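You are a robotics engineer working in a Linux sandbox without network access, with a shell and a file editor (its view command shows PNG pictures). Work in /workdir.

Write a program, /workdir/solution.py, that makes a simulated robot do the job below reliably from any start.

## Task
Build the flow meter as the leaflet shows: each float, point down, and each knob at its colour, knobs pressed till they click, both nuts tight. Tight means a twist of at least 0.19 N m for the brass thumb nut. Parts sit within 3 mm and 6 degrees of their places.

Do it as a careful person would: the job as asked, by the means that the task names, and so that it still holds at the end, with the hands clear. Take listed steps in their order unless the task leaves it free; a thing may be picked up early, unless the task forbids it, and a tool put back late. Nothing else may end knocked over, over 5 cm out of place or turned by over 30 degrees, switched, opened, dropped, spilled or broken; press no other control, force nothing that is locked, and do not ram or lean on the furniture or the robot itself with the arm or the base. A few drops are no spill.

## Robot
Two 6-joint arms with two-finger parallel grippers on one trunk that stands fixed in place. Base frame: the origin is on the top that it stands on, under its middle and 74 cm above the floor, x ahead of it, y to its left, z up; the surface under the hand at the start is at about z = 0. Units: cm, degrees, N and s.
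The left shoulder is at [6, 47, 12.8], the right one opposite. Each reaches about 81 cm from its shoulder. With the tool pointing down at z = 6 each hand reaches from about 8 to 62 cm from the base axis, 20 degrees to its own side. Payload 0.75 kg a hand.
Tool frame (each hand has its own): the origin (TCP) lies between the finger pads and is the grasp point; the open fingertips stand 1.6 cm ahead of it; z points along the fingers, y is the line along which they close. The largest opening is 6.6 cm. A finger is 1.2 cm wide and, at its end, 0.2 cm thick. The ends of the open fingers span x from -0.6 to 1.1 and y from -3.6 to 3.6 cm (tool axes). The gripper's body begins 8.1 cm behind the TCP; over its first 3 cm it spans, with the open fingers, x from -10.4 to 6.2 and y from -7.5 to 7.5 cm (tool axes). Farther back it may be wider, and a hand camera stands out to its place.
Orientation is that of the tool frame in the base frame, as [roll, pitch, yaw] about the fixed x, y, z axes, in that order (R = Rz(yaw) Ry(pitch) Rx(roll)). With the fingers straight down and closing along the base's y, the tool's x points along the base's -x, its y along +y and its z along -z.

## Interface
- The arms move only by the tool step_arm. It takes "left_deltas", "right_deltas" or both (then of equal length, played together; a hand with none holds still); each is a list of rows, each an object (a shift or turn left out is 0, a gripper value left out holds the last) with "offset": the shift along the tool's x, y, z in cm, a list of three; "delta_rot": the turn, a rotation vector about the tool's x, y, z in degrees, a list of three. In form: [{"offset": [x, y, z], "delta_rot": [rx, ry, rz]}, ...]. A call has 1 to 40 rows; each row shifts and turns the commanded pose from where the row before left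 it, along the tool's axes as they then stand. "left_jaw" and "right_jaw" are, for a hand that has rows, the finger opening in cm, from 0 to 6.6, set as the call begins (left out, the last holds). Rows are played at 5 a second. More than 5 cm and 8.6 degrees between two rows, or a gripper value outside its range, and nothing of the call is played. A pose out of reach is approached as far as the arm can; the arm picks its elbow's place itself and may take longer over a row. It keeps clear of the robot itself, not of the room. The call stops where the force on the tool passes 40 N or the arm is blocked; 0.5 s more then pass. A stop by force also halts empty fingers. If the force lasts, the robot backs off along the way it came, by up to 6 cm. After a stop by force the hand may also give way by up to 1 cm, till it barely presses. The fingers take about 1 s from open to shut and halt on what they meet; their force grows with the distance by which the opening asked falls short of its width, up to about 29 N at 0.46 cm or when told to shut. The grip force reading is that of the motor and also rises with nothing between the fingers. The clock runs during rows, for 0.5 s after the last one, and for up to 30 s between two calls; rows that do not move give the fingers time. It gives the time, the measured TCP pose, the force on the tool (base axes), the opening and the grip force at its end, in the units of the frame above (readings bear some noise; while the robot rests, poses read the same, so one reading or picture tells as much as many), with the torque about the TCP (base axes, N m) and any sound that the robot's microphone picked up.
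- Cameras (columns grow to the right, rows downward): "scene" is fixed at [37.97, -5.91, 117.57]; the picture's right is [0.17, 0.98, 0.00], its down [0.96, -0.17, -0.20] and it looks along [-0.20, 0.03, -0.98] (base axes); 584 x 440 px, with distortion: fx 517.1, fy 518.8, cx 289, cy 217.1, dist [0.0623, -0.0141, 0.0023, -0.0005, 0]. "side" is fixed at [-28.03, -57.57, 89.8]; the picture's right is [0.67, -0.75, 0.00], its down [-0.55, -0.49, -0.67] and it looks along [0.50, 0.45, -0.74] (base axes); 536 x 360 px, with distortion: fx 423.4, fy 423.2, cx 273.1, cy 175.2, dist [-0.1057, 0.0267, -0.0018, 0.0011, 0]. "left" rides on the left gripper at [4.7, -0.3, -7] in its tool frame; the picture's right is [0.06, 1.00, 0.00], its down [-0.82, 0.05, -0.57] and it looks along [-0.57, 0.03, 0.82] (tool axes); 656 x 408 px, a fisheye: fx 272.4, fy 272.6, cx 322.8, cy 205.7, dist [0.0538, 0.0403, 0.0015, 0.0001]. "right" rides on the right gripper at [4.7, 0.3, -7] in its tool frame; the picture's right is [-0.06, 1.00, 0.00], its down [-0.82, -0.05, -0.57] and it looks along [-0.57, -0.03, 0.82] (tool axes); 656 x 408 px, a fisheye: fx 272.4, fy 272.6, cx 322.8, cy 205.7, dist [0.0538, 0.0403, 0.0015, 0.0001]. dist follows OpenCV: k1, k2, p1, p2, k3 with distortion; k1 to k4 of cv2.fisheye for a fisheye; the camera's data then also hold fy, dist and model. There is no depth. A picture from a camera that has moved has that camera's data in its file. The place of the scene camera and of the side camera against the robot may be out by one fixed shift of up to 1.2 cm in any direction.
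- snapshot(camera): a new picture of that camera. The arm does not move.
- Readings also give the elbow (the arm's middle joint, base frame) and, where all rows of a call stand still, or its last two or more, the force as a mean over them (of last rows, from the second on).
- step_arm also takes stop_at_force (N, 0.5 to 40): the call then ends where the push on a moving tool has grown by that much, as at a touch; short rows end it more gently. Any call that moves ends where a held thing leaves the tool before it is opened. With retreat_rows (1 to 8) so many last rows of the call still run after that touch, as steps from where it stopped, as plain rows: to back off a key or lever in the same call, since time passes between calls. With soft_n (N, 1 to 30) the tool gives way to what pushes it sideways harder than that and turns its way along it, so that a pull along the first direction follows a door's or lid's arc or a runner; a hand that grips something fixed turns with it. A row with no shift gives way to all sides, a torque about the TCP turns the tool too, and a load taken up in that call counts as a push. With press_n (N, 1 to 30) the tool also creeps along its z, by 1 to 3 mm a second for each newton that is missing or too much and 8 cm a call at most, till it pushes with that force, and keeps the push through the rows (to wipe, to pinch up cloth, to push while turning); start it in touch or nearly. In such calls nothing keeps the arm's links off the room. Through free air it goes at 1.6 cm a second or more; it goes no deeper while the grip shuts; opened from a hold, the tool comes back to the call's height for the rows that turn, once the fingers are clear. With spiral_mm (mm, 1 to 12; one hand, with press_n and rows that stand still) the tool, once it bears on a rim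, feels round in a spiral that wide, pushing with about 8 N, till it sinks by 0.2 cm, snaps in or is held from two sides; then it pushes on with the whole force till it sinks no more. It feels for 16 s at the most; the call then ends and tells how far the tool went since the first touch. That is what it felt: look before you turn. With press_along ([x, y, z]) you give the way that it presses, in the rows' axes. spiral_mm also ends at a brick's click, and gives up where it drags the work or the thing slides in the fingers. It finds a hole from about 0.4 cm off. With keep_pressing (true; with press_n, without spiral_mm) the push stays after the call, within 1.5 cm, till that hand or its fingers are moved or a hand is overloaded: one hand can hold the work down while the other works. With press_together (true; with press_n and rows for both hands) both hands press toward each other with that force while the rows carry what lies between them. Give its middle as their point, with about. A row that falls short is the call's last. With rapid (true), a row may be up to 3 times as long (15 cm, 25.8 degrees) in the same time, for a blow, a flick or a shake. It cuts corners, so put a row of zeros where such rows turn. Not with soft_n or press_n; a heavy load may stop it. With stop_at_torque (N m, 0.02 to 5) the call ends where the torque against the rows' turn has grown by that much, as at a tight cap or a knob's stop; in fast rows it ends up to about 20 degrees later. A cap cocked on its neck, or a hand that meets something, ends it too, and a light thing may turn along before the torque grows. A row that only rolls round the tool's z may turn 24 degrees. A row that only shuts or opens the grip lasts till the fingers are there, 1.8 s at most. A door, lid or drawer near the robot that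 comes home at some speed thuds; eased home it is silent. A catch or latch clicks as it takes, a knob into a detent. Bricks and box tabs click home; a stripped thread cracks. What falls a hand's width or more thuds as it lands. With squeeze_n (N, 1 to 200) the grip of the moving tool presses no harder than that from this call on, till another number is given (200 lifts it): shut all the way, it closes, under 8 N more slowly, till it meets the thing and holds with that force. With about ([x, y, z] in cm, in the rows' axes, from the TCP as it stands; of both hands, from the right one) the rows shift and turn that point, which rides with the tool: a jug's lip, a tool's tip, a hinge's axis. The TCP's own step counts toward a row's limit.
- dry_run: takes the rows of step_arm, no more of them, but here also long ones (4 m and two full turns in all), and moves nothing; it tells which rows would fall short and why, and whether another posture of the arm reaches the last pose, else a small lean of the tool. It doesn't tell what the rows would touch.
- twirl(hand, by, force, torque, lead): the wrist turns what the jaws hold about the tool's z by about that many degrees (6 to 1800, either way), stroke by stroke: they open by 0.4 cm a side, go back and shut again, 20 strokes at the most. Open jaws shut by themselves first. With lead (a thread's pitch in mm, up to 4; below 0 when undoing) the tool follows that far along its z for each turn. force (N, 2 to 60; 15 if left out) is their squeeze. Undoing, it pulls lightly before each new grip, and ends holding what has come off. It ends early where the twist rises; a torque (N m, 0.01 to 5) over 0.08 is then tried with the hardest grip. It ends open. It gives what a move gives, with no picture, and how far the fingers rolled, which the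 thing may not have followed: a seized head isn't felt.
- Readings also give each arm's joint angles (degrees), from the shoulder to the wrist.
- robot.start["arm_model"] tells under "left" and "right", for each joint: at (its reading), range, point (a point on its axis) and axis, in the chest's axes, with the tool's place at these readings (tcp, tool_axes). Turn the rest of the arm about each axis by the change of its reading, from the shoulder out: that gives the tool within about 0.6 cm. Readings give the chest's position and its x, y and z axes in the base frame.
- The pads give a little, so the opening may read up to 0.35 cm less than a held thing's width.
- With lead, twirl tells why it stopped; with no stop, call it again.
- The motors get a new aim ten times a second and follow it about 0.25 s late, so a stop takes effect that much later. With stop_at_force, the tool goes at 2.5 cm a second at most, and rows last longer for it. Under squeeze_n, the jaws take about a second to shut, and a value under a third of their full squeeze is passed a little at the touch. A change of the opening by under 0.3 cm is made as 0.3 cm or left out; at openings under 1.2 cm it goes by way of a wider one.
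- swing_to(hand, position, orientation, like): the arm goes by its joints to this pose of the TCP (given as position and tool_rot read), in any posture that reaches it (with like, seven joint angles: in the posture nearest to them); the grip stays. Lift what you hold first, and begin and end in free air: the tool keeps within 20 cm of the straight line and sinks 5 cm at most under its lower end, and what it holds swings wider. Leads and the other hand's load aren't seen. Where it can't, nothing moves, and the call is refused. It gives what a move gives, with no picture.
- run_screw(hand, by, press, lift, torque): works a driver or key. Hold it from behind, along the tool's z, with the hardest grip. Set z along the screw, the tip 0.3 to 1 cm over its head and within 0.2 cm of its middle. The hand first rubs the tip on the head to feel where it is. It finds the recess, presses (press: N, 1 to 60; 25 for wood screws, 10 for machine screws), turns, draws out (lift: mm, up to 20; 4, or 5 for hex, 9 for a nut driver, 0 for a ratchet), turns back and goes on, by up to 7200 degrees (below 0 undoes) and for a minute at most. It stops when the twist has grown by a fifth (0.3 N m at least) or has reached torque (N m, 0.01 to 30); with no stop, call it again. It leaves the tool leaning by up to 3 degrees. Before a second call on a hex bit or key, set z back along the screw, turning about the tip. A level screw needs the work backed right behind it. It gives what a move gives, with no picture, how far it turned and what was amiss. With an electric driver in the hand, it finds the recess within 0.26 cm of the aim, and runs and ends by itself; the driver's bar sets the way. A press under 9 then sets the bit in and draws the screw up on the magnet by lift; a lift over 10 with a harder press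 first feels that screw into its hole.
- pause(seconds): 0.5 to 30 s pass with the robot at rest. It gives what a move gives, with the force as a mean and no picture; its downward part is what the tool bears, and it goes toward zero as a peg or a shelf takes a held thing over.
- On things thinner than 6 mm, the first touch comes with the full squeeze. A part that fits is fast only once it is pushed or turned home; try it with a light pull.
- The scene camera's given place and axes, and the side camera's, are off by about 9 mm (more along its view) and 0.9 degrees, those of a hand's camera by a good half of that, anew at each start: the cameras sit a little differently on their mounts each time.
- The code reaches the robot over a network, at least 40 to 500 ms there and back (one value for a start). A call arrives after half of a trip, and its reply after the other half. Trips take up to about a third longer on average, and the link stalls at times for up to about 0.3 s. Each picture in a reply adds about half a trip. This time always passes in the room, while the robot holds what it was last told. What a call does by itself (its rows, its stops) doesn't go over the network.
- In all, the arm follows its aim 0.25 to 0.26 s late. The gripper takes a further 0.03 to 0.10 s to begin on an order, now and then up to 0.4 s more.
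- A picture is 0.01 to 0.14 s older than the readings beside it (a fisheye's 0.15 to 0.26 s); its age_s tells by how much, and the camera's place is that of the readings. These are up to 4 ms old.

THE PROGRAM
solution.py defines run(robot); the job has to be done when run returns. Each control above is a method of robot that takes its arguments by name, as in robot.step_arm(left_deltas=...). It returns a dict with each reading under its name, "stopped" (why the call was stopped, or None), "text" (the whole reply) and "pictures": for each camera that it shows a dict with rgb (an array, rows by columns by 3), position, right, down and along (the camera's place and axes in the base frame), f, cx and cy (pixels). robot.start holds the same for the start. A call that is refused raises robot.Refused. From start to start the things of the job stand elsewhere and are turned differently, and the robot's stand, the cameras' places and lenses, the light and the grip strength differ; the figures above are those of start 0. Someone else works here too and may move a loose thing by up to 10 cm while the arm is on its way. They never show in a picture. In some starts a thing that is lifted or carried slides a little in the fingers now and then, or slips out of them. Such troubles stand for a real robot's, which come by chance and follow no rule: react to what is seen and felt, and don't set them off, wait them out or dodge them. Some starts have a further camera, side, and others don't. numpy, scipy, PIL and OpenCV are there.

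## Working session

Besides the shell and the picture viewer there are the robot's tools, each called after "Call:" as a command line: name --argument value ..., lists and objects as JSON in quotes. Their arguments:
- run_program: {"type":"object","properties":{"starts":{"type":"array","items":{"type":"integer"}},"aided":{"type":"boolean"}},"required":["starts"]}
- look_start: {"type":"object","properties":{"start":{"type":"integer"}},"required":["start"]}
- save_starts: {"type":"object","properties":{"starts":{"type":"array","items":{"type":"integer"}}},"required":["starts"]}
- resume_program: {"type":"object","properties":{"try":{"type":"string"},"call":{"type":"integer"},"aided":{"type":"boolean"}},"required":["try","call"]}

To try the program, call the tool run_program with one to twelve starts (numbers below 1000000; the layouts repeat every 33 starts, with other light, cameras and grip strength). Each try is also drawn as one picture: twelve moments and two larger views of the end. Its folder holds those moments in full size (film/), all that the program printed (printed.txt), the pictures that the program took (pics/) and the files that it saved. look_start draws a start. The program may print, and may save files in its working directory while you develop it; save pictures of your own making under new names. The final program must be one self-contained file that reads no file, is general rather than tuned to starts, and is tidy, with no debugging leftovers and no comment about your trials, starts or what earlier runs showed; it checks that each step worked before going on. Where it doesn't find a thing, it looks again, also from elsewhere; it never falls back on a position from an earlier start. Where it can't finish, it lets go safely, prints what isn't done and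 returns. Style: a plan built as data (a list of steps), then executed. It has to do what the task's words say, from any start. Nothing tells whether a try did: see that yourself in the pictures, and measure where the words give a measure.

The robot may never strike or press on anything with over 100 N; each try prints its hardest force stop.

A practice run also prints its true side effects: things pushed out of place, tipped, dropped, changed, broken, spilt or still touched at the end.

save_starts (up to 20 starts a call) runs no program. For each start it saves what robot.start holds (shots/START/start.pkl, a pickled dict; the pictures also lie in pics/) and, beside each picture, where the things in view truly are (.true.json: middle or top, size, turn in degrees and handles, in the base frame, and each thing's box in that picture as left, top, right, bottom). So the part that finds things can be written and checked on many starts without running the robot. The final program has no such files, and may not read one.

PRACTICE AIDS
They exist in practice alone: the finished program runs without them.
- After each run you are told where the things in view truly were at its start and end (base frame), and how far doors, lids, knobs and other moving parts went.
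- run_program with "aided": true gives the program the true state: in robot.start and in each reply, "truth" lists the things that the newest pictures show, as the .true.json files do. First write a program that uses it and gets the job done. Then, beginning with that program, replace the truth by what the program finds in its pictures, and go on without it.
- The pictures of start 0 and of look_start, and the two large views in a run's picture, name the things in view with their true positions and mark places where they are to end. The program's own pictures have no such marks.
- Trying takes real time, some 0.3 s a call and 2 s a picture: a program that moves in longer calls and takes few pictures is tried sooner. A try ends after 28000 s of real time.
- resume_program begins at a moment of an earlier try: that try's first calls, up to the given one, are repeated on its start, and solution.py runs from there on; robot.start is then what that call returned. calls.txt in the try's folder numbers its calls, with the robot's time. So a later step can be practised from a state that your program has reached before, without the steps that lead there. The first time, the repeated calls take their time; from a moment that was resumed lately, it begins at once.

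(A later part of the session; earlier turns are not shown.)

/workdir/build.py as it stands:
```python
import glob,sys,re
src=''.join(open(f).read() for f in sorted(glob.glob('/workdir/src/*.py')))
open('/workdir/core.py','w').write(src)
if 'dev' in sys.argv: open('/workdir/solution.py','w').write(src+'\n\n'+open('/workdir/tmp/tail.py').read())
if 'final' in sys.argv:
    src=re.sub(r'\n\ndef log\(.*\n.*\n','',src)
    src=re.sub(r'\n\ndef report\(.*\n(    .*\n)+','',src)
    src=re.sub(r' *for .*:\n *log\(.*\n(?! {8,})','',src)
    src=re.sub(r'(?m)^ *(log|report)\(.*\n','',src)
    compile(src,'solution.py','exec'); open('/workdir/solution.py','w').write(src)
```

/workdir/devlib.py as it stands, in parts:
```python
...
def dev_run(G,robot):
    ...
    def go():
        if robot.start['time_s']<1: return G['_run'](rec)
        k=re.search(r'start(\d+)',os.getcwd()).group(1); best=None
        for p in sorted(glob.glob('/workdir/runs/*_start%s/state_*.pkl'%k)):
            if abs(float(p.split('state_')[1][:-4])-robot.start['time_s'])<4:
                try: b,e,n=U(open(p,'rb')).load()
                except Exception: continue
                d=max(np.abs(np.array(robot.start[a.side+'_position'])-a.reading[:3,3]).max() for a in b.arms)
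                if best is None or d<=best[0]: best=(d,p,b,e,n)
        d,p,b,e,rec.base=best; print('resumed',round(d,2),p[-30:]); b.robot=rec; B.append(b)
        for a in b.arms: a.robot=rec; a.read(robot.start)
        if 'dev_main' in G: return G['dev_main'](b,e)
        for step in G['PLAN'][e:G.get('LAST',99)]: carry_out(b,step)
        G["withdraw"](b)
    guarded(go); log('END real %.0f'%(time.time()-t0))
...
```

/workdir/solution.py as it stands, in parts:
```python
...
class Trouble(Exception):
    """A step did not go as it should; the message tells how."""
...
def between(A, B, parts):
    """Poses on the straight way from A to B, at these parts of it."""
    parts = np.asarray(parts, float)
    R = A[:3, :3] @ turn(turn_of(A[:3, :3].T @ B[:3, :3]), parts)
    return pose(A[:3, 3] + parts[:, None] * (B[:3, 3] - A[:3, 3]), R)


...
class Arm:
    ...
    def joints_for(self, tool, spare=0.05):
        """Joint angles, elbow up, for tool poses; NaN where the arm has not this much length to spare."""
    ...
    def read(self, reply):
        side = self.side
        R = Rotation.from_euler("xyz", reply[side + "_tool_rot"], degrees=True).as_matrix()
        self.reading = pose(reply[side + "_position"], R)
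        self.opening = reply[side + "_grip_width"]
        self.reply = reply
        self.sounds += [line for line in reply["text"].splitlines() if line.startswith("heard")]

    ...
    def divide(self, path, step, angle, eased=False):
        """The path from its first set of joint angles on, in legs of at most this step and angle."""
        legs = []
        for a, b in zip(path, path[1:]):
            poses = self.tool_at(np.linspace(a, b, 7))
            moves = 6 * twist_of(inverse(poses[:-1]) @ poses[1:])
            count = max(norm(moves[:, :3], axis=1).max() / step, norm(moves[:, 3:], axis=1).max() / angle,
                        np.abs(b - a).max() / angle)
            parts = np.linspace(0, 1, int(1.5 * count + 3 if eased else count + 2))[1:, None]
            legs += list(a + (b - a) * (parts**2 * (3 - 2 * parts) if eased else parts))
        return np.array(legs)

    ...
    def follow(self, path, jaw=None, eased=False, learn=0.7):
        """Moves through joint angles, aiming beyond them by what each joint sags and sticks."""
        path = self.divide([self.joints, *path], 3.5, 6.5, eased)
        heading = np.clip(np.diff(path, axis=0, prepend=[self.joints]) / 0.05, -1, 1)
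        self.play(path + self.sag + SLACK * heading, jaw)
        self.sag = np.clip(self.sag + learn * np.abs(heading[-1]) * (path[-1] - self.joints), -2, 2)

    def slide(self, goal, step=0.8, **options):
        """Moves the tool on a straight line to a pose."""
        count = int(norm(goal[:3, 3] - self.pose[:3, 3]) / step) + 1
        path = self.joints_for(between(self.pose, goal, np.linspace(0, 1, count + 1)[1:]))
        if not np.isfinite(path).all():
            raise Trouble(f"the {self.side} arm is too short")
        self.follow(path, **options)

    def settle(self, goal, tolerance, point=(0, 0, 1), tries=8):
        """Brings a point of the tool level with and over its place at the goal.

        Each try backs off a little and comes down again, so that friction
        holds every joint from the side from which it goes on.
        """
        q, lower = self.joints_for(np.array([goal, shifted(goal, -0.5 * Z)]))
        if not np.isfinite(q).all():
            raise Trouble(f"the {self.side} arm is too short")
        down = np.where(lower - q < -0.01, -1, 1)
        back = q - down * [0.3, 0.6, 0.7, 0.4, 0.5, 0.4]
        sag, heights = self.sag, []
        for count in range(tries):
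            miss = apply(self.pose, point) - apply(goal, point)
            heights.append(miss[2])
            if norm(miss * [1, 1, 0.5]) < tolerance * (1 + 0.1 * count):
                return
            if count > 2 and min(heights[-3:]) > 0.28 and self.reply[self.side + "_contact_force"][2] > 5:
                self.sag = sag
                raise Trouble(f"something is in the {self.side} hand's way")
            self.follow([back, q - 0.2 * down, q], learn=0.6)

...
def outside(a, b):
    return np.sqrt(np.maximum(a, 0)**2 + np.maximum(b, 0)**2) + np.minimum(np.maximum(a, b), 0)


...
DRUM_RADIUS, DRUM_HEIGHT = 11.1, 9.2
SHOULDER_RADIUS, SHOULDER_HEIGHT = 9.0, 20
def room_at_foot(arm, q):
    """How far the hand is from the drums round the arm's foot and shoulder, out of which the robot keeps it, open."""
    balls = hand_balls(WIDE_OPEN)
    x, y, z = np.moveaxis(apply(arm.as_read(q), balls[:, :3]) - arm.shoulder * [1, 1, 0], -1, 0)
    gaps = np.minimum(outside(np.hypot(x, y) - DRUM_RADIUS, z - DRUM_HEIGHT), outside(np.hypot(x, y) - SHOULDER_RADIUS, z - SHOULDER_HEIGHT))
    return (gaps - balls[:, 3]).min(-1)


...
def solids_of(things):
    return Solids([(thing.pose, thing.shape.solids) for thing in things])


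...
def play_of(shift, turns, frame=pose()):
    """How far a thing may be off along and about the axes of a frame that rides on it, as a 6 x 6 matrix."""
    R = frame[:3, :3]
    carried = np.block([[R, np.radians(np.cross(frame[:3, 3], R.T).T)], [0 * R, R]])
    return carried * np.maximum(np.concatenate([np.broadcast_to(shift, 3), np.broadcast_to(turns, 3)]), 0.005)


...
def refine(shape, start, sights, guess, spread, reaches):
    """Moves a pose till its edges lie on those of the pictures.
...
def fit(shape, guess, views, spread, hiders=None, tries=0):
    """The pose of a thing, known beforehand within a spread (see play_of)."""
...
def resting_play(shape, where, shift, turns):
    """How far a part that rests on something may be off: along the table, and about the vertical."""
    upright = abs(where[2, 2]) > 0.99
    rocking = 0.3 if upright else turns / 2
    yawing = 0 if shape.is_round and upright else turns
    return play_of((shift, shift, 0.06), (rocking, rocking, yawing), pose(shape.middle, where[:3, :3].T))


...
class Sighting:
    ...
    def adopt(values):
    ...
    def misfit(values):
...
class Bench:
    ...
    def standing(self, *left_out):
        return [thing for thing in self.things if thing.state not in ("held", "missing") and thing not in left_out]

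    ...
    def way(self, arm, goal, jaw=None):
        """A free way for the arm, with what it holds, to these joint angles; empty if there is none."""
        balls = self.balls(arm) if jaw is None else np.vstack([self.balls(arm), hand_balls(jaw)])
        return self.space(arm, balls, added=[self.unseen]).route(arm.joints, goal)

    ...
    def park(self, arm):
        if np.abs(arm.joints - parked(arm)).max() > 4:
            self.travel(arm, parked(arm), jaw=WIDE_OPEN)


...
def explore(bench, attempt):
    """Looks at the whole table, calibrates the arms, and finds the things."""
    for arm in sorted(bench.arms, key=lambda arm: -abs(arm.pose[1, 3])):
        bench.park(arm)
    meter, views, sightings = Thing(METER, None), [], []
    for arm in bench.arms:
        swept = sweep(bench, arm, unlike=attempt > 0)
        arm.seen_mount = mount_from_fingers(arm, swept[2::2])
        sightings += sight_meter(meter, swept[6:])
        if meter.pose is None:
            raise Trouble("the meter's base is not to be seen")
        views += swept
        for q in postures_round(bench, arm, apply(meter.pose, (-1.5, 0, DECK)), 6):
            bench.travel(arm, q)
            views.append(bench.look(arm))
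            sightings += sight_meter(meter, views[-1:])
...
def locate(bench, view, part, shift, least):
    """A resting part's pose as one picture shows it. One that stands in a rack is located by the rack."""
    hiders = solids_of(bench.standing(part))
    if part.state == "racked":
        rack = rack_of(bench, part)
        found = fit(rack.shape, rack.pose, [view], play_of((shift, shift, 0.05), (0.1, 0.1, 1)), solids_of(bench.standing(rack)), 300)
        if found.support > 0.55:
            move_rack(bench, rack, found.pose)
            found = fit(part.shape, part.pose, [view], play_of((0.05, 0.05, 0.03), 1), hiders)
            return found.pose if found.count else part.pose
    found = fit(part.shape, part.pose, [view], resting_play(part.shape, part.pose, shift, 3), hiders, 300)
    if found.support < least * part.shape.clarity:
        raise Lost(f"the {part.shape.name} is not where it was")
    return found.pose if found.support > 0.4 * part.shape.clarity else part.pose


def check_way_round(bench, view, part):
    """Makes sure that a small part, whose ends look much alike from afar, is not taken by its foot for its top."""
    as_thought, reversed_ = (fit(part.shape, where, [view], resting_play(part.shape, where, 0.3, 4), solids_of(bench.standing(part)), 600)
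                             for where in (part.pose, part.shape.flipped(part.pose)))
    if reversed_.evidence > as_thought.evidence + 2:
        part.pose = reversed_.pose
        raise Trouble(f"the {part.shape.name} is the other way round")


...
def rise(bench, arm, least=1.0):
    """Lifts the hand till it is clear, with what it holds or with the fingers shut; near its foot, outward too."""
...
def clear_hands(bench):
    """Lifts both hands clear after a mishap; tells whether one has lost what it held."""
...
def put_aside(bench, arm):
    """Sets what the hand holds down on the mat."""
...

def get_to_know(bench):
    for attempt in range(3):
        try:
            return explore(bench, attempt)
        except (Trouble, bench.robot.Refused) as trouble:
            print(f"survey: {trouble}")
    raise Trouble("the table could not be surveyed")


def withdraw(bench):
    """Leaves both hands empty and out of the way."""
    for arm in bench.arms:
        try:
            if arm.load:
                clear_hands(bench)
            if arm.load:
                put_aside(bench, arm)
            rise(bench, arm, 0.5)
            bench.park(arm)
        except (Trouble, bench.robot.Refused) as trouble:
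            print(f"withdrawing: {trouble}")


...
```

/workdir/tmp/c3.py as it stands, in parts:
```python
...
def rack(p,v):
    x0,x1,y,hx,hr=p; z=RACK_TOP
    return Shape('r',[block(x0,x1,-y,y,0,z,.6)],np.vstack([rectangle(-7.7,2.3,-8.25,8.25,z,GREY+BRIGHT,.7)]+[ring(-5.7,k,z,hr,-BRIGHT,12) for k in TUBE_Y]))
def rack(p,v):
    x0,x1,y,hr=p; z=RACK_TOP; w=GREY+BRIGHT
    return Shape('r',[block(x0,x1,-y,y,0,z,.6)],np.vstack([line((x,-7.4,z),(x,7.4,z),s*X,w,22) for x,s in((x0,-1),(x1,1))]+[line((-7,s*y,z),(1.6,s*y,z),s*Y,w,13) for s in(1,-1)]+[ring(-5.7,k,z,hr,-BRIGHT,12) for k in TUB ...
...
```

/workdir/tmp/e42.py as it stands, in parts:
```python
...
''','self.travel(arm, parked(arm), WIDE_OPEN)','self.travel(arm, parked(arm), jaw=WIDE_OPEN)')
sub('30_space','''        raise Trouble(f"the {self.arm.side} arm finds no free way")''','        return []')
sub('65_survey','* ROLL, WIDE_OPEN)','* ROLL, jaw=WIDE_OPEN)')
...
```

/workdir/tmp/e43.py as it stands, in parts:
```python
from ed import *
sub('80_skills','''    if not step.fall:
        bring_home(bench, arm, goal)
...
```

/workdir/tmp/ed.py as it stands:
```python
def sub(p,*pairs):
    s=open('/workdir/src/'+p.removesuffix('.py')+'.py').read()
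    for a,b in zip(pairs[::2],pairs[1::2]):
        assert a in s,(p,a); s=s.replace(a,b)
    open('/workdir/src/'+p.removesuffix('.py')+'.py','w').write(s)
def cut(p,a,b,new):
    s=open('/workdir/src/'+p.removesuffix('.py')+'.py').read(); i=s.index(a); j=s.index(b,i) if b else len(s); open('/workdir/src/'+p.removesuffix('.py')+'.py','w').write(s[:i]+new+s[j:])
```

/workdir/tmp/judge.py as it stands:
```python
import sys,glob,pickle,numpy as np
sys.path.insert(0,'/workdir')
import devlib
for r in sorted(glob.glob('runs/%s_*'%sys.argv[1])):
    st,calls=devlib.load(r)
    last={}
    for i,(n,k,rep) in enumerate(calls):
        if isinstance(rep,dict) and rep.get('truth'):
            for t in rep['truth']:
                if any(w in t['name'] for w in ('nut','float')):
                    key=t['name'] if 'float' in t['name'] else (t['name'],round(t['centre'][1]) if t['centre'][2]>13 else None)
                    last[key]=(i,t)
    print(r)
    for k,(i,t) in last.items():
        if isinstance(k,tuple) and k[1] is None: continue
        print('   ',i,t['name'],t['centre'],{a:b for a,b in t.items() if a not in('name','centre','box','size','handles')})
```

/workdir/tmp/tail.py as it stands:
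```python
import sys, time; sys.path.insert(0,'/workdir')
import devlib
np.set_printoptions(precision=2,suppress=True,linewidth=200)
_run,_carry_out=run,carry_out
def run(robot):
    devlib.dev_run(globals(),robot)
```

```bash
cd /workdir && cat > tmp/lint.py <<'EOF'
import ast,sys,re,collections
src=open('solution.py').read(); tree=ast.parse(src)
loads=collections.Counter(n.id for n in ast.walk(tree) if isinstance(n,ast.Name) and isinstance(n.ctx,ast.Load))
attrs=collections.Counter(n.attr for n in ast.walk(tree) if isinstance(n,ast.Attribute) and isinstance(n.ctx,ast.Load))
for n in tree.body:
    names=[]
    if isinstance(n,(ast.FunctionDef,ast.ClassDef)): names=[n.name]
    elif isinstance(n,ast.Assign): names=[x.id for t in n.targets for x in ast.walk(t) if isinstance(x,ast.Name)]
    elif isinstance(n,(ast.Import,ast.ImportFrom)): names=[a.asname or a.name for a in n.names]
    for x in names:
        if not loads[x] and x!='run': print('unused global',x)
    if isinstance(n,ast.ClassDef):
        for m in n.body:
            if isinstance(m,ast.FunctionDef) and not m.name.startswith('__') and not attrs[m.name]: print('unused method',n.name,m.name)
            if isinstance(m,ast.AnnAssign) and not attrs[m.target.id]: print('unused field',n.name,m.target.id)
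for n in ast.walk(tree):
    if isinstance(n,ast.Attribute) and isinstance(n.ctx,ast.Store) and not attrs[n.attr]: print('unused attr',n.attr,n.lineno)
    if isinstance(n,ast.FunctionDef):
        L={x.id for x in ast.walk(n) if isinstance(x,ast.Name) and isinstance(x.ctx,ast.Load)}
        S={x.id for x in ast.walk(n) if isinstance(x,ast.Name) and isinstance(x.ctx,ast.Store)}|{a.arg for a in n.args.args}
        for x in S-L-{'_','self'}: print('unused local',n.name,x)
import builtins
defined={x.id for x in ast.walk(tree) if isinstance(x,ast.Name) and isinstance(x.ctx,ast.Store)}|{n.name for n in ast.walk(tree) if isinstance(n,(ast.FunctionDef,ast.ClassDef))}|{a.arg for n in ast.walk(tree) if isinstance(n,ast.arguments) for a in n.args+n.kwonlyargs+[x for x in (n.vararg,n.kwarg) if x]}|{a.asname or a.name for n in ast.walk(tree) if isinstance(n,(ast.Import,ast.ImportFrom)) for a in n.names}|{n.name for n in ast.walk(tree) if isinstance(n,ast.ExceptHandler)}
print('undefined',set(loads)-defined-set(dir(builtins)))
print('long lines',[(i+1,len(l)) for i,l in enumerate(src.splitlines()) if len(l)>130])
print([l.strip() for l in src.splitlines() if re.search(r'\b(print|open|log|report)\(',l)])
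EOF
python3 tmp/lint.py
```

```text
unused local refine shape
undefined set()
long lines [(501, 141), (1069, 133), (1682, 134), (1695, 138)]
['logs = np.log(cv2.GaussianBlur(view.rgb.astype(np.float32), (0, 0), 0.6) + 4)', 'print(f"{step.shape.name}: {trouble}")', 'print(f"survey: {trouble}")', 'print(f"withdrawing: {trouble}")', 'print(f"Stopped, because {trouble}. Not done: {\', \'.join(step.shape.name for step in left)}.")']
```

```bash
cd /workdir && cat src/45_fit.py src/50_search.py src/52_finder.py src/55_calibration.py
```

```text
# ---------------------------------------------------------------- fitting edges to pictures

@dataclass
class Fit:
    pose: np.ndarray
    information: np.ndarray
    support: float
    count: float

    @property
    def score(self):
        """The share of the edges that were found, less where they are few."""
        return self.support * self.count / (self.count + 10)

    @property
    def evidence(self):
        """The number of edges that were found, less a share of those that were looked for."""
        return self.count * (1 - 0.4 / max(self.support, 1e-6))


UNSEEN = Fit(pose(), np.zeros((6, 6)), 0.0, 0.0)


def best_of(fits):
    return max(fits, key=lambda found: found.score, default=UNSEEN)


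def play_of(shift, turns, frame=pose()):
    """How far a thing may be off along and about the axes of a frame that rides on it, as a 6 x 6 matrix."""
    R = frame[:3, :3]
    carried = np.block([[R, np.radians(np.cross(frame[:3, 3], R.T).T)], [0 * R, R]])
    return carried * np.maximum(np.concatenate([np.broadcast_to(shift, 3), np.broadcast_to(turns, 3)]), 0.005)


def visible_edges(shape, where, view, hiders=None):
    to_camera = inverse(view.camera) @ where
    edges = shape.outline(inverse(to_camera)[:3, 3])
    points = apply(to_camera, edges[:, :3])
    keep = view.within(view.pixels(points)) & (points[:, 2] > 0)
    edges, points = edges[keep], points[keep]
    if view.arm and shape is not FINGERS:
        edges = edges[~view.behind_fingers(points, 0.03)]
    if hiders is not None:
        edges = edges[~hidden(hiders, apply(where, edges[:, :3]), view.camera[:3, 3], 0.05)]
    return edges


def edge_pixels(edges, to_camera, view):
    """The samples' pixels, and the outward normals of their edges in the picture."""
    uv, ahead, out = (view.pixels(apply(to_camera, edges[:, :3] + 0.01 * step))
                      for step in (0, edges[:, 3:6], edges[:, 6:9]))
    normal = unit(ahead - uv)[:, ::-1] * [-1, 1]
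    return uv, normal * np.sign((normal * (out - uv)).sum(1))[:, None]


def contrast(inside_less_outside, paint):
    any_kind = ~paint.any(-1)
    return np.where(any_kind, 0.6 * norm(inside_less_outside, axis=-1), (inside_less_outside * paint).sum(-1))


def find_edges(view, uv, normal, paint, reach):
    """How far along each normal an edge lies, and a weight for its strength."""
    steps = np.arange(-reach - 2, reach + 2.01, 0.25)
    image = view.rgb.astype(np.float32)
    colours = sum(sample(image, (uv + k * normal[:, ::-1] * [-1, 1])[:, None] + steps[:, None] * normal[:, None],
                         cv2.INTER_CUBIC) for k in (-1, 0, 1)) / 3
    slope = contrast(-4 * ndimage.gaussian_filter1d(colours, 2.6, axis=1, order=1, mode="nearest"), paint[:, None])
    before, here, after, steps = slope[:, :-2], slope[:, 1:-1], slope[:, 2:], steps[1:-1]
    peak = (here > before) & (here >= after) & (here > 0) & (np.abs(steps) <= reach)
    best = np.where(peak, np.sqrt(np.abs(here)) * np.exp(-0.5 * (steps / reach)**2), -1).argmax(1)
    a, b, c, found = (values[np.arange(len(uv)), best] for values in (before, here, after, peak))
    offset = steps[best] + np.where(found, 0.125 * (a - c) / np.minimum(a - 2 * b + c, -1e-9), 0)
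    grain = np.sqrt(np.where(paint.any(1), (paint @ view.grain * paint).sum(1), 0.36 * view.grain.trace()))
    return offset, found * np.clip((b - 2 * grain - 0.7) / (3 * grain + 2), 0, 1)


def refine(shape, start, sights, guess, spread, reaches):
    """Moves a pose till its edges lie on those of the pictures.

    Blur makes all edges seem a little farther in or out, which is a seventh unknown.
    """
    where, prior = start, np.diag([0, 0, 0, 0, 0, 0, 60.0])
    prior[:6, :6] = np.linalg.inv(spread @ spread.T)
    for reach in reaches:
        slopes, offsets, strengths = [], [], []
        for view, camera, edges in sights:
            to_camera = inverse(camera) @ where
            uv, normal = edge_pixels(edges, to_camera, view)
            offset, strength = find_edges(view, uv, normal, edges[:, 9:], reach)
            moved = view.pixels(apply(to_camera, edges[:, None, :3] + 1e-3 * np.eye(3))) - uv[:, None]
            slope = 1e3 * (moved * normal[:, None]).sum(-1)
            slopes.append(np.column_stack([slope, np.radians(np.cross(edges[:, :3], slope)), np.ones(len(uv))]))
            offsets.append(offset)
            strengths.append(strength * view.within(uv))
        J, offset, strength = np.vstack(slopes), np.concatenate(offsets), np.concatenate(strengths)
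        astray, step = np.append(twist_of(inverse(guess) @ where), 0), np.zeros(7)
        for width in (0.8, 0.6, 0.45, 0.4, 0.4):
            weight = strength / (1 + ((offset - J @ step) / (width * reach))**2)**2
            information = J.T @ (J * weight[:, None])
            step = np.linalg.solve(information + prior, J.T @ (weight * offset) - prior @ astray)
        where = where @ twist(step[:6])
    agreement = strength / (1 + ((offset - J @ step) / 1.2)**2)**2
    shared = np.outer(information[6, :6], information[6, :6]) / (information[6, 6] + prior[6, 6])
    return Fit(where, information[:6, :6] - shared, agreement.mean(), agreement.sum())


def likely_poses(sights, guess, spread, tries):
    """Poses round the guess, best first, with the share of their edges that have contrast in the pictures."""
    steps = np.random.default_rng(0).normal(0, 1, (tries, 6))
    steps[0] = 0
    poses = guess @ twist(steps @ spread.T)
    scores = np.zeros(tries)
    for view, camera, edges in sights:
        edges = edges[::len(edges) // 90 + 1]
        normal = edge_pixels(edges, inverse(camera) @ guess, view)[1]
        uv = view.pixels(apply(inverse(camera) @ poses, edges[:, :3]))
        inside, outside = (sample(view.blurred, uv + side * normal).astype(np.float32) for side in (-1.8, 1.8))
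        step = np.maximum(contrast(inside - outside, edges[:, 9:]), 0)
        scores += (np.tanh(step / 30) * view.within(uv)).mean(1) / len(sights)
    order = np.argsort(-scores)
    return poses[order], scores[order]


def sights_of(shape, where, views, hiders):
    sights = [(view, view.camera, visible_edges(shape, where, view, hiders)) for view in views]
    return [sight for sight in sights if len(sight[2]) > 3]


def fit(shape, guess, views, spread, hiders=None, tries=0):
    """The pose of a thing, known beforehand within a spread (see play_of)."""
    sights = sights_of(shape, guess, views, hiders)
    if not sights:
        return UNSEEN
    starts = [guess, *likely_poses(sights, guess, spread, tries)[0][:3]] if tries else [guess]
    best = max((refine(shape, start, sights, guess, spread, (5, 3, 2)) for start in starts), key=lambda f: f.count)
    sights = sights_of(shape, best.pose, views, hiders)
    return refine(shape, best.pose, sights, guess, spread, (2.5, 1.6, 1.6)) if sights else UNSEEN


# ---------------------------------------------------------------- searching the table

CELL = 0.3
CELL_X, CELL_Y = np.arange(-8, 62, CELL), np.arange(-64, 64, CELL)
HUES = {"red": (0.9, -0.12), "yellow": (0.18, -1.05), "blue": (-0.47, 0.51)}


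def table_cells(z, stride=1):
    return np.stack(np.meshgrid(CELL_X[::stride], CELL_Y[::stride], [z], indexing="ij"), -1)[:, :, 0]


def sight_mask(view):
    """The pixels that show the room rather than the arm's own fingers."""
    height, width = view.rgb.shape[:2]
    mask = np.uint8(view.within(np.stack(np.meshgrid(np.arange(width), np.arange(height)), -1)))
    if view.arm:
        levels = np.arange(FINGERTIP + 0.15, -7.5, -0.35)
        low, high, inner, outer = finger_section(levels)
        for side in (1, -1):
            corners = [np.stack([x, side * (view.opening / 2 + y), levels], -1)
                       for x in (low - 0.1, high + 0.1) for y in (inner - 0.1, outer + 0.1)]
            uv = view.pixels(apply(inverse(view.arm.mount), np.stack(corners, 1)))
            for a, b in zip(uv, uv[1:]):
                cv2.fillConvexPoly(mask, cv2.convexHull(np.vstack([a, b]).astype(np.int32)), 0)
    return mask


def covered(view, things):
    """The pixels that these things may fill."""
    mask = np.zeros(view.rgb.shape[:2], np.uint8)
    steps = np.stack(grid((-1, 0, 1), (-1, -0.5, 0, 0.5, 1), (-1, 1)), -1)
    for thing in things:
        for solid in np.array(thing.shape.solids):
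            points = apply(inverse(view.camera) @ thing.pose, solid[:3] + steps * (solid[3:6] + 0.2))
            points = points[unit(points)[:, 2] > -0.1]
            if len(points) > 2:
                cv2.fillConvexPoly(mask, cv2.convexHull(view.pixels(points).astype(np.int32)), 1)
    return mask > 0


def tints(view, mask):
    """Maps from 0 to 255 of how red, yellow, blue, light, dark and bare the pixels are, judged against the mat."""
    logs = np.log(cv2.GaussianBlur(view.rgb.astype(np.float32), (0, 0), 0.6) + 4)
    colours = np.dstack([logs[..., 0] - logs[..., 1], logs[..., 2] - logs[..., 1], logs[..., 1]])
    uv = view.project(table_cells(0, 4))
    mat = sample(colours, uv)[(sample(mask, uv, cv2.INTER_NEAREST) > 0) & view.within(uv)]
    mat = mat[mat[:, 2] > np.percentile(mat[:, 2], 15)]
    green = -mat[:, 0] - mat[:, 1]
    a, b, light = np.moveaxis(colours - np.median(mat[green > np.percentile(green, 55)], 0), -1, 0)
    maps = {}
    for colour, (u, v) in HUES.items():
        along, across = (a - 0.17) * u + (b - 0.12) * v, np.abs((a - 0.17) * v - (b - 0.12) * u)
        maps[colour] = np.clip((along - across) / (u * u + v * v) / 0.35, 0, 1) * (light > -1.7)
    greyish = np.clip((a + 0.5 * b) / 0.1 - 0.5, 0, 1)
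    maps["light"] = greyish * np.clip(2.2 - np.hypot(a - 0.19, b - 0.06) / 0.09, 0, 1) * np.clip(light / 0.25 + 1.8, 0, 1)
    maps["dark"] = np.clip((-light - 0.3) / 0.2, 0, 1) * np.clip(3 - np.hypot(a - 0.17, b - 0.12) / 0.08, 0, 1)
    maps["bare"] = np.clip(2 - np.hypot(a, 0.6 * b) / 0.06, 0, 1)
    return {name: np.uint8(255 * values) for name, values in maps.items()}


class Map:
    """The tints of several pictures, laid over each other on level planes."""

    def __init__(self, views):
        self.views = views
        self.masks = [sight_mask(view) for view in views]
        self.tints = [tints(view, mask) for view, mask in zip(views, self.masks)]

    def leave_out(self, things):
        for view, mask in zip(self.views, self.masks):
            mask[covered(view, things)] = 0

    def layers(self, z, *names):
        totals, weights = 0.0, 0.01
        for view, maps, mask in zip(self.views, self.tints, self.masks):
            points = apply(inverse(view.camera), table_cells(z)).astype(np.float32)
            uv = view.pixels(points)
            weight = sample(mask, uv, cv2.INTER_NEAREST) * (view.camera[2, 3] / norm(points, axis=-1))**4
            totals, weights = totals + weight * np.array([sample(maps[name], uv) for name in names]), weights + weight
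        return (totals / weights / 255).astype(np.float32)

    def meter(self):
        """Finds the meter by its six coloured rings."""
        r = CELL * np.hypot(*np.mgrid[-8:9, -8:9])
        band, around = np.exp(-((r - 1.3) / 0.25)**2), (r > 1.9) & (r < 2.3)
        kernel = band / band.sum() - around / around.sum()
        marks = [(np.sqrt(np.clip(cv2.filter2D(layer, -1, kernel), 0, 0.5)), x, y, 1 / 4.2)
                 for x, z in ((0, DECK), (KNOB_X, KNOB_DECK))
                 for layer, y in zip(self.layers(z, *COLOUR_Y), COLOUR_Y.values())]
        return best_places(marks, np.arange(-180, 180, 3))[0]

    def leaflet(self):
        """Finds the leaflet, which faces the robot, by where the mat ends at its foot."""
        bare = cv2.GaussianBlur(self.layers(0, "bare")[0], (0, 0), 1.0)
        marks = [(bare, x, y, -0.1 * x) for y in np.linspace(-20, 20, 17) for x in (-0.6, 0.6)]
        marks += [(bare, x, side * y, weight) for side in (1, -1) for x, y, weight in ((1, 22.5, 0.15), (1, 20, -0.15))]
        return best_places(marks, np.arange(-40, 41, 1.0))[0]

    def slab(self, shape, tint):
        """The likeliest poses of a rack or the bar, going by its flat top."""
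        x, y, _, half_x, half_y = shape.solids[0][:5]
        top = cv2.GaussianBlur(self.layers(shape.height, tint)[0], (0, 0), 1.5)
        rim = rectangle(-half_x, half_x, -half_y, half_y, 0, ANY, spacing=2.8)
        marks = [(top, *(edge[:2] + out * edge[6:8]), weight / len(rim))
                 for edge in rim for out, weight in ((-0.7, 1.0), (0.9, -0.7))]
        return [middle @ flat(0, 0, 0, yaw) @ pose((-x, -y, 0))
                for middle in best_places(marks, np.arange(-90, 90, 3), 3) for yaw in (0, 180)]

    def tint_inside(self, shape, where, views, hiders):
        """How much of a part's tint the pictures have just within its outline, from 0 to 1."""
        values = [0.0]
        for view, camera, edges in sights_of(shape, where, views, hiders):
            uv, normal = edge_pixels(edges, inverse(camera) @ where, view)
            values += list(sample(self.tints[self.views.index(view)][shape.tint], uv - 2 * normal) / 255)
        return np.mean(values)

    def blobs(self, tint, count):
        """The places of the strongest small patches of a tint."""
        layer = self.layers(1.3, tint)[0]
        patch = cv2.GaussianBlur(layer, (0, 0), 1.6) - 0.8 * cv2.GaussianBlur(layer, (0, 0), 7)
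        return [np.array([CELL_X[i], CELL_Y[j], 0]) for i, j in peaks(patch, 1.2, count) if patch[i, j] > 0.1]

    def ridges(self, shape):
        """The likeliest poses of a rod that lies on the mat."""
        layer = cv2.GaussianBlur(self.layers(shape.width / 2, shape.tint)[0], (0, 0), 0.8)
        end, beside = shape.height / 2 - 0.4, shape.width / 2 + 0.7
        marks = [(layer, x, y, weight) for x in np.linspace(-end, end, 8) for y, weight in ((0, 1), (beside, -0.5), (-beside, -0.5))]
        return [middle @ shape.lying[0] for middle in best_places(marks, np.arange(0, 180, 5), 6)]


def peaks(scores, apart, count):
    """The cells of the highest scores that are each the highest within a distance."""
    i, j = np.nonzero(scores == ndimage.maximum_filter(scores, 2 * int(apart / CELL) + 1))
    return [(i[k], j[k]) for k in np.argsort(-scores[i, j])[:count]]


def best_places(marks, yaws, count=1):
    """The poses at which marks (a layer, x, y and a weight each) sum highest."""
    size, pad = (len(CELL_X), len(CELL_Y)), 90
    padded = {id(layer): np.pad(layer, pad, mode="edge") for layer, *_ in marks}
    scores, turns = np.full(size, -np.inf), np.zeros(size)
    for yaw in yaws:
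        R = turn(Z, yaw)[:2, :2]
        total = np.zeros(size, np.float32)
        for layer, x, y, weight in marks:
            i, j = np.rint(R @ (x, y) / CELL).astype(int) + pad
            total += np.float32(weight) * padded[id(layer)][i:i + size[0], j:j + size[1]]
        turns[total > scores] = yaw
        scores = np.maximum(scores, total)
    return [flat(CELL_X[i], CELL_Y[j], 0, turns[i, j]) for i, j in peaks(scores, 3, count)]


# ---------------------------------------------------------------- finding the parts

SURE = 0.68  # the support from which a find is not doubted


def resting_play(shape, where, shift, turns):
    """How far a part that rests on something may be off: along the table, and about the vertical."""
    upright = abs(where[2, 2]) > 0.99
    rocking = 0.3 if upright else turns / 2
    yawing = 0 if shape.is_round and upright else turns
    return play_of((shift, shift, 0.06), (rocking, rocking, yawing), pose(shape.middle, where[:3, :3].T))


def best_fit(shape, guesses, views, hiders, shift, turns=12):
    """The best fit of a resting part, begun from the most promising of these poses."""
    promise = []
    for guess in guesses:
        sights = sights_of(shape, guess, views, hiders)
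        if sights:
            poses, scores = likely_poses(sights, guess, resting_play(shape, guess, shift, turns), 250)
            promise.append((scores[0], poses[0]))
    return best_of(fit(shape, where, views, resting_play(shape, where, shift / 2, turns / 2), hiders)
                   for _, where in sorted(promise, key=lambda pair: -pair[0])[:1 + len(guesses) // 8])


def floor_at(spot, solids):
    """The spot, moved to the top on which a part would rest there."""
    heights = np.arange(0.05, 4, 0.1)
    return spot * [1, 1, 0] + 0.1 * Z * np.sum(solids.distance(spot * [1, 1, 0] + heights[:, None] * Z, 1.0) < 0)


class Finder:
    """Gathers the poses in which a map's pictures seem to show the sought parts, apart from the standing things."""

    def __init__(self, survey, sought, standing, seats):
        self.survey, self.sought, self.hiders = survey, sought, solids_of(standing)
        self.known = [thing for thing in standing if thing.state != "fixed"]
        self.nooks = seats + [(shape, rack.pose @ where) for rack in standing if rack.shape in RACKED
                              for shape, where in RACKED[rack.shape] + HOLES[rack.shape]]
        self.options, self.spots = [], {}
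        tints = [part.shape.tint for part in sought]
        for tint in sorted(set(tints), key=lambda tint: tint == "light"):
            if tint == "light":
                survey.leave_out([rack for rack in standing if rack.shape in RACKED])
            self.spots[tint] = [floor_at(spot, self.hiders) for spot in survey.blobs(tint, 4 + tints.count(tint))]

    def consider(self, shape, guesses, shift):
        views = nearest_views(self.survey.views, apply(guesses[0], shape.middle), 3)
        found = best_fit(shape, guesses, views, self.hiders, shift)
        sunk = (apply(guesses[0], shape.middle) - apply(found.pose, shape.middle)) * Z if len(guesses) == 1 else 0 * Z
        thing = Thing(shape, shifted(found.pose, sunk), "loose")
        if any(other.shape is shape and not are_apart(thing, other) for other in self.known):
            return
        found = replace(found, support=found.support / shape.clarity)
        if found.support > 0.55 and (shape.is_clear or self.survey.tint_inside(shape, found.pose, views, self.hiders) > 0.35):
            self.options.append((thing, found))

    def chosen(self, least=0.0):
        """The best of the options that have this much support: one for each part, and one for each spot."""
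        things, wanted = [], [part.shape for part in self.sought]
        for thing, found in sorted(self.options, key=lambda option: -option[1].score * (6 + max(option[1].pose[2, 2], 0))):
            if found.support > least and thing.shape in wanted and all(are_apart(thing, other) for other in things):
                things.append(thing)
                wanted.remove(thing.shape)
        return things

    def try_upright(self, shape):
        for where in (where for kind, where in self.nooks if kind is shape):
            self.consider(shape, [where], 0.1)
        for spot in self.spots[shape.tint] if shape in LOOSE else ():
            self.consider(shape, [pose(spot)], 0.45)

    def try_fallen(self, shape):
        sure = self.chosen(SURE)
        for spot in self.spots[shape.tint] if shape in LOOSE else ():
            if all(norm((thing.middle - spot)[:2]) > 1.2 for thing in sure):
                self.consider(shape, [flat(*spot, yaw) @ rest for rest in shape.lying for yaw in range(0, 360, 30)], 0.6)
        for where in self.survey.ridges(shape) if shape.is_reversible else ():
            self.consider(shape, [where], 0.6)

    def try_beneath(self, shape):
        """Looks round where a part was last known, for one that stands where its tint does not give it away."""
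        for part in self.sought:
            if part.shape is shape and shape.is_round and shape.tint == "light" and part.pose[:2, 3].any():
                for x, y in zip(*grid(*[np.arange(-3, 4, 1.2)] * 2)):
                    self.consider(shape, [pose(floor_at(part.middle + (x, y, 0), self.hiders))], 0.4)

    def find(self):
        for attempt in (self.try_upright, self.try_fallen, self.try_beneath):
            lacking = Counter(part.shape for part in self.sought) - Counter(thing.shape for thing in self.chosen(SURE))
            for shape in lacking:
                attempt(shape)
        return self.chosen()


def are_apart(a, b):
    return min(solids_of([b]).distance(a.middle, 9.0), solids_of([a]).distance(b.middle, 9.0)) > 0.3


# ---------------------------------------------------------------- calibration

# Of the joints' readings, the camera's mount and the shoulder's place.
LIKELY_ERRORS = np.array([[3.0] * 6, [0.7] * 6, [0.4, 0.4, 0.2, 0.2, 0.2, 0.01]])


@dataclass
class Sighting:
    """A landmark's pose in a camera's frame, with weights that tell how well each direction is known."""
    view: View
    landmark: Thing
    pose: np.ndarray
    weights: np.ndarray


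def sighting(view, landmark, found):
    floor = np.diag(np.square([0.02, 0.02, 0.02, 0.08, 0.08, 0.08]))
    information = found.information @ np.linalg.inv(np.eye(6) + floor @ found.information)
    sizes, axes = np.linalg.eigh((information + information.T) / 2)
    return Sighting(view, landmark, inverse(view.camera) @ found.pose, (axes * np.sqrt(np.maximum(sizes, 0))).T)


def mount_from_fingers(arm, views):
    """The camera's pose on the gripper, as the open fingers in its pictures show it, or None."""
    still = [copy.copy(view) for view in views]
    for view in still:
        view.read_joints, view.known = views[0].read_joints, views[0].known
    along = unit(arm.mount[:3, 3])
    found = max((fit(FINGERS, still[0].tool @ pose(far * along), still, play_of(0.5, 0.5), tries=4000)
                 for far in (-2, -1, 0, 1, 2)), key=lambda f: f.count)
    found = max(found, fit(FINGERS, found.pose, still, play_of(0.3, 0.5), tries=4000), key=lambda f: f.count)
    return inverse(found.pose) @ still[0].camera if found.support > 0.55 else None


def calibrate(arms, sightings):
    """Finds the arms' errors, the cameras' mounts and the landmarks' poses that agree with the sightings."""
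    landmarks = list(dict.fromkeys(s.landmark for s in sightings))
    groups = [[s for s in sightings if s.view.arm is arm] for arm in arms]

    def adopt(values):
        hands, places = values[:18 * len(arms)].reshape(-1, 3, 6), values[18 * len(arms):].reshape(-1, 4)
        for arm, (offsets, mount, foot) in zip(arms, hands):
            arm.offsets, arm.mount = offsets, arm.given_mount @ twist(mount)
            arm.misplaced = pose(arm.shoulder) @ twist(foot) @ pose(-arm.shoulder)
        for thing, place in zip(landmarks, places):
            thing.pose = flat(*place)
        return hands, places

    def misfit(values):
        hands, places = adopt(values)
        terms = [places[:, 2] / 0.06, (hands / LIKELY_ERRORS).ravel()]
        for arm, group in zip(arms, groups):
            if arm.seen_mount is not None:
                terms.append(twist_of(arm.mount @ inverse(arm.seen_mount)) / [0.08, 0.025, 0.08, 0.4, 0.4, 0.4])
            if group:
                cameras = arm.tool_at(np.array([s.view.read_joints for s in group]) + arm.offsets) @ arm.mount
                seen = cameras @ np.array([s.pose for s in group])
                astray = twist_of(inverse(seen) @ np.array([s.landmark.pose for s in group]))
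                terms.append((np.array([s.weights for s in group]) @ astray[..., None]).ravel())
        return np.concatenate(terms)

    start = [[*arm.offsets, *twist_of(inverse(arm.given_mount) @ arm.mount),
              *twist_of(pose(-arm.shoulder) @ arm.misplaced @ pose(arm.shoulder))] for arm in arms]
    start += [[*thing.pose[:3, 3], yaw_of(thing.pose)] for thing in landmarks]
    values = np.concatenate(start)
    for width in (300, 100, 30, 10, 5, 3, 3, 3):
        here = misfit(values)
        slopes = np.array([misfit(values + 1e-4 * step) - here for step in np.eye(len(values))]).T / 1e-4
        weights = 1 / np.hypot(1, here / width)
        values -= np.linalg.lstsq(slopes * weights[:, None], here * weights, rcond=None)[0]
    return np.mean(np.minimum(np.abs(misfit(values)), 5))
```

```bash
cd /workdir && cat > tmp/e44.py <<'EOF'
from ed import *
sub('45_fit','def refine(shape, start,','def refine(start,',
 'max((refine(shape, start, sights','max((refine(start, sights',
 'return refine(shape, best.pose','return refine(best.pose')
sub('55_calibration','    return np.mean(np.minimum(np.abs(misfit(values)), 5))','    adopt(values)')
sub('30_space','''    gaps = np.minimum(outside(np.hypot(x, y) - DRUM_RADIUS, z - DRUM_HEIGHT), outside(np.hypot(x, y) - SHOULDER_RADIUS, z - SHOULDER_HEIGHT))
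''','''    out = np.hypot(x, y)
    gaps = np.minimum(outside(out - DRUM_RADIUS, z - DRUM_HEIGHT), outside(out - SHOULDER_RADIUS, z - SHOULDER_HEIGHT))
''')
sub('50_search','''        marks = [(layer, x, y, weight) for x in np.linspace(-end, end, 8) for y, weight in ((0, 1), (beside, -0.5), (-beside, -0.5))]
''','''        marks = [(layer, x, y, weight) for x in np.linspace(-end, end, 8)
                 for y, weight in ((0, 1), (beside, -0.5), (-beside, -0.5))]
''')
sub('80_skills','''        found = fit(rack.shape, rack.pose, [view], play_of((shift, shift, 0.05), (0.1, 0.1, 1)), solids_of(bench.standing(rack)), 300)
''','''        spread = play_of((shift, shift, 0.05), (0.1, 0.1, 1))
        found = fit(rack.shape, rack.pose, [view], spread, solids_of(bench.standing(rack)), 300)
''','''    as_thought, reversed_ = (fit(part.shape, where, [view], resting_play(part.shape, where, 0.3, 4), solids_of(bench.standing(part)), 600)
''','''    hiders = solids_of(bench.standing(part))
    as_thought, reversed_ = (fit(part.shape, where, [view], resting_play(part.shape, where, 0.3, 4), hiders, 600)
''')
sub('20_arm','''        legs = []
        for a, b in zip(path''','''        if not np.isfinite(path).all():
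            raise Trouble(f"the {self.side} arm is too short")
        legs = []
        for a, b in zip(path''','''        path = self.joints_for(between(self.pose, goal, np.linspace(0, 1, count + 1)[1:]))
        if not np.isfinite(path).all():
            raise Trouble(f"the {self.side} arm is too short")
        self.follow(path, **options)
''','''        self.follow(self.joints_for(between(self.pose, goal, np.linspace(0, 1, count + 1)[1:])), **options)
''','''        if not np.isfinite(q).all():
            raise Trouble(f"the {self.side} arm is too short")
        down =''','''        down =''')
sub('95_run','''def get_to_know(bench):
    for attempt in range(3):
        try:
            return explore(bench, attempt)
        except (Trouble, bench.robot.Refused) as trouble:
            print(f"survey: {trouble}")
    raise Trouble("the table could not be surveyed")


def withdraw(bench):
    """Leaves both hands empty and out of the way."""
    for arm in bench.arms:
        try:
            if arm.load:
                clear_hands(bench)
            if arm.load:
                put_aside(bench, arm)
            rise(bench, arm, 0.5)
            bench.park(arm)
        except (Trouble, bench.robot.Refused) as trouble:
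            print(f"withdrawing: {trouble}")
''','''def get_to_know(bench):
    for attempt in range(3):
        try:
            return explore(bench, attempt)
        except (Trouble, bench.robot.Refused) as trouble:
            print(f"survey: {trouble}")
    raise Trouble("the table could not be surveyed")


def withdraw(bench, arm):
    """Leaves the hand empty and out of the way."""
    for _ in range(3):
        try:
            if arm.load:
                clear_hands(bench)
            if arm.load:
                put_aside(bench, arm)
            rise(bench, arm, 0.5)
            return bench.park(arm)
        except (Trouble, bench.robot.Refused) as trouble:
            print(f"withdrawing: {trouble}")
''','''    withdraw(bench)
''','''    for arm in bench.arms:
        withdraw(bench, arm)
''')
EOF
(cd tmp && python3 e44.py) && sed -i 's/G\["withdraw"\](b)/[G["withdraw"](b,a) for a in b.arms]/' devlib.py && grep -n "calibrate(" src/*.py && python3 build.py && python3 build.py final && python3 tmp/lint.py && sed -n '/^def pick/,/^def height_over/p;/^def enter/,/^def let_go/p;/^def insert/,/^def post_witness/p;/^def slot_in/,/^def leans_back/p' solution.py | head -150
```

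```text
src/55_calibration.py:37:def calibrate(arms, sightings):
src/65_survey.py:81:    calibrate(bench.arms, sightings)
src/65_survey.py:94:    calibrate(bench.arms, sightings)
undefined set()
long lines []
['logs = np.log(cv2.GaussianBlur(view.rgb.astype(np.float32), (0, 0), 0.6) + 4)', 'print(f"{step.shape.name}: {trouble}")', 'print(f"survey: {trouble}")', 'print(f"withdrawing: {trouble}")', 'print(f"Stopped, because {trouble}. Not done: {\', \'.join(step.shape.name for step in left)}.")']
def pick_opening(shape, cramped=False):
    return min(shape.width + (0.9 if cramped else 1.4), WIDE_OPEN)


def release_opening(shape):
    return max(shape.width + 0.7, 1.3)


def hold_costs(bench, arm, part, place, grips, opening, rise):
    """For each grip and each like pose, how awkward it is to come down on a part that stands at a place."""
    tools = pose(place.aside) @ alike(part.shape, place.pose) @ inverse(grips)[:, None]
    costs = np.full(tools.shape[:2], np.inf)
    usable = tools[..., 2, 2] < -0.45
    q = arm.joints_for(np.array([shifted(tools[usable], height * Z) for height in (0, 1.2, 2.5, (2.5 + rise) / 2, rise)]))
    leeway = arm.leeway(q).min(0)
    space = bench.space(arm, hand_balls(opening), [part], parked(bench.other(arm)), [Thing(part.shape, place.pose)])
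    gaps = space.clearance(np.where(leeway[:, None] > 0, q, np.nan)).min(0)
    awkward = (((180 - tilt_of(tools[usable])) / 22)**2 + (q[0, :, 5] / 110)**2 + (q[0, :, 3] / 50)**2
               + np.interp(leeway, (0, 3, 4.5, 8), (60, 12, 1.5, 0))
               + np.interp(gaps, (-0.5, -0.3, 0, 0.1, 0.25, 0.5), (120, 40, 9, 4, 1.2, 0)))
    costs[usable] = np.where(gaps > -0.5, awkward, np.inf)
    return costs


def put_costs(bench, arm, part, place, grips):
    return hold_costs(bench, arm, part, place, grips, release_opening(part.shape), place.entry + 2.5)


def least_cost(moves):
    return min([move.cost for move in moves], default=np.inf)


def varied(moves, count):
    """The first so many moves, leaving out those that come to the part much as an earlier one does."""
    chosen, left = [], np.ones(len(moves), bool)
    approaches = np.array([[*move.tool[:3, :3].ravel(), move.arm.outward] for move in moves])
    while left.any() and len(chosen) < count:
        chosen.append(moves[left.argmax()])
        left &= norm(approaches - approaches[left.argmax()], axis=1) > 0.3
    return chosen


def moves_between(bench, part, start, place):
    """The ways in which one arm can take a part from a pose to a place, the best first."""
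    starts, ends, moves = alike(part.shape, start), alike(part.shape, place.pose), []
    for cramped, arm in itertools.product((False, True), bench.arms):
        if cramped and least_cost(moves) < EASY:
            break
        (grips, risks), opening = grips_of(part.shape, cramped), pick_opening(part.shape, cramped)
        picks = hold_costs(bench, arm, part, Place(start), grips, opening, LIFT)
        grips, risks, picks = (values[np.isfinite(picks).any(1)] for values in (grips, risks, picks))
        if len(grips):
            puts = put_costs(bench, arm, part, place, grips)
            costs = 0.5 * picks + (puts.min(1) + risks + cramped)[:, None]
            moves += [Move(part, arm, grips[g], opening, starts[s], replace(place, pose=ends[puts[g].argmin()]), costs[g, s])
                      for g, s in np.argwhere(np.isfinite(costs))]
    return varied(sorted(moves, key=lambda move: move.cost)[:2000], 20)


def stops_for(bench, part, lying):
    """Free places on the mat, between the arms, where a part may be stood or laid down."""
    shape, ways = part.shape, [pose()]
    if lying:
        rest = min(shape.lying, key=lambda rest: abs(tilt_of(rest) - tilt_of(part.pose)))
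        ways = [flat(0, 0, 0, yaw) @ rest for yaw in range(0, 360, 45 if shape.is_round else 360)]
    x, y, yaw = grid(np.arange(10, 45, 2.0), np.arange(-24, 25, 2.0), (0,) if shape.is_round else (0, 45, 90, 135))
    spots = pose(np.column_stack([x, y, 0 * x]), turn(Z, yaw))
    balls = np.vstack([filling(shape, way) for way in ways])
    solids = solids_of([*bench.fixed[1:], *bench.standing(part)])
    gaps = (solids.distance(apply(spots, balls[:, :3]), 9.0) - balls[:, 3]).min(1)
    chosen = []
    for k in np.argsort(0.2 * np.abs(y) + 0.05 * x - np.minimum(gaps, 5)):
        if len(chosen) < 3 and gaps[k] > 1.2 and all(norm((spot - spots[k])[:3, 3]) > 7 for spot in chosen):
            chosen.append(spots[k])
    return [Place(spot @ way) for spot in chosen for way in ways]


def relays(bench, part, place):
    """Moves to a stop on the mat, from which the other hand or another grip does better.

    A part that is far from upright may first have to be laid down another way round.
    """
    def followed_by(moves, onward):
        return [replace(move, cost=move.cost + onward + 2, is_final=False) for move in moves[:7] if np.isfinite(onward)]

    def moves_via(start, stop, onward):
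        return followed_by(moves_between(bench, part, start, stop), onward) if np.isfinite(onward) else []

    stands = [(stop, least_cost(moves_between(bench, part, stop.pose, place))) for stop in stops_for(bench, part, False)]
    moves = [move for stand in stands for move in moves_via(part.pose, *stand)]
    if stands and part.shape.is_round and tilt_of(part.pose) > 10 and least_cost(moves) > HARD:
        lays = [(stop, moves_between(bench, part, part.pose, stop)) for stop in stops_for(bench, part, True)]
        for stop, there in sorted((lay for lay in lays if lay[1]), key=lambda lay: least_cost(lay[1]))[:8]:
            nearest = min(stands, key=lambda stand: norm((stand[0].pose - stop.pose)[:3, 3]))
            moves += followed_by(there, least_cost(moves_via(stop.pose, *nearest)))
    return moves


def hides_its_ends(part):
    """Whether it is a knob on its side, which shows its top or its bore only once it is stood up."""
    return part.shape in KNOBS.values() and 10 < tilt_of(part.pose) < 170


def choose_move(bench, parts, place, whim):
    """The best move for any of these parts; the greater the whim, the likelier another one."""
    moves = [move for part in parts if not hides_its_ends(part) for move in moves_between(bench, part, part.pose, place)]
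    if least_cost(moves) > EASY:
        moves += [move for part in parts if part.state == "loose" for move in relays(bench, part, place)]
    for move in sorted(moves, key=lambda move: move.cost + whim * bench.chance.random())[:30]:
        bench.park(bench.other(move.arm))
        above, there = move.arm.joints_for(np.array([shifted(move.tool, LIFT * Z), move.tool]))
        way = bench.way(move.arm, above, move.opening)
        if way and move.arm.can_reach([*way, there]):
            return move
    raise Trouble(f"no hand can take the {parts[0].shape.name} to its place")


# ---------------------------------------------------------------- seeing parts from the hand

@dataclass
class Load:
    """A held part, its pose in the tool's frame, and the opening at which it is held."""
    part: Thing
    pose: np.ndarray
    width: float


def rack_of(bench, part):
    return next(rack for rack in bench.things if any(shape is part.shape for shape, _ in RACKED.get(rack.shape, ())))


def move_rack(bench, rack, where):
    for part in bench.things:
        if part.state == "racked" and rack_of(bench, part) is rack:
            part.pose = where @ inverse(rack.pose) @ part.pose
    rack.pose = where


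def locate(bench, view, part, shift, least):
    """A resting part's pose as one picture shows it. One that stands in a rack is located by the rack."""
    hiders = solids_of(bench.standing(part))
    if part.state == "racked":
        rack = rack_of(bench, part)
        spread = play_of((shift, shift, 0.05), (0.1, 0.1, 1))
        found = fit(rack.shape, rack.pose, [view], spread, solids_of(bench.standing(rack)), 300)
        if found.support > 0.55:
            move_rack(bench, rack, found.pose)
            found = fit(part.shape, part.pose, [view], play_of((0.05, 0.05, 0.03), 1), hiders)
            return found.pose if found.count else part.pose
    found = fit(part.shape, part.pose, [view], resting_play(part.shape, part.pose, shift, 3), hiders, 300)
```

```bash
cd /workdir && cp solution.py tmp/final_v1.py
```

```text
(no output)
```

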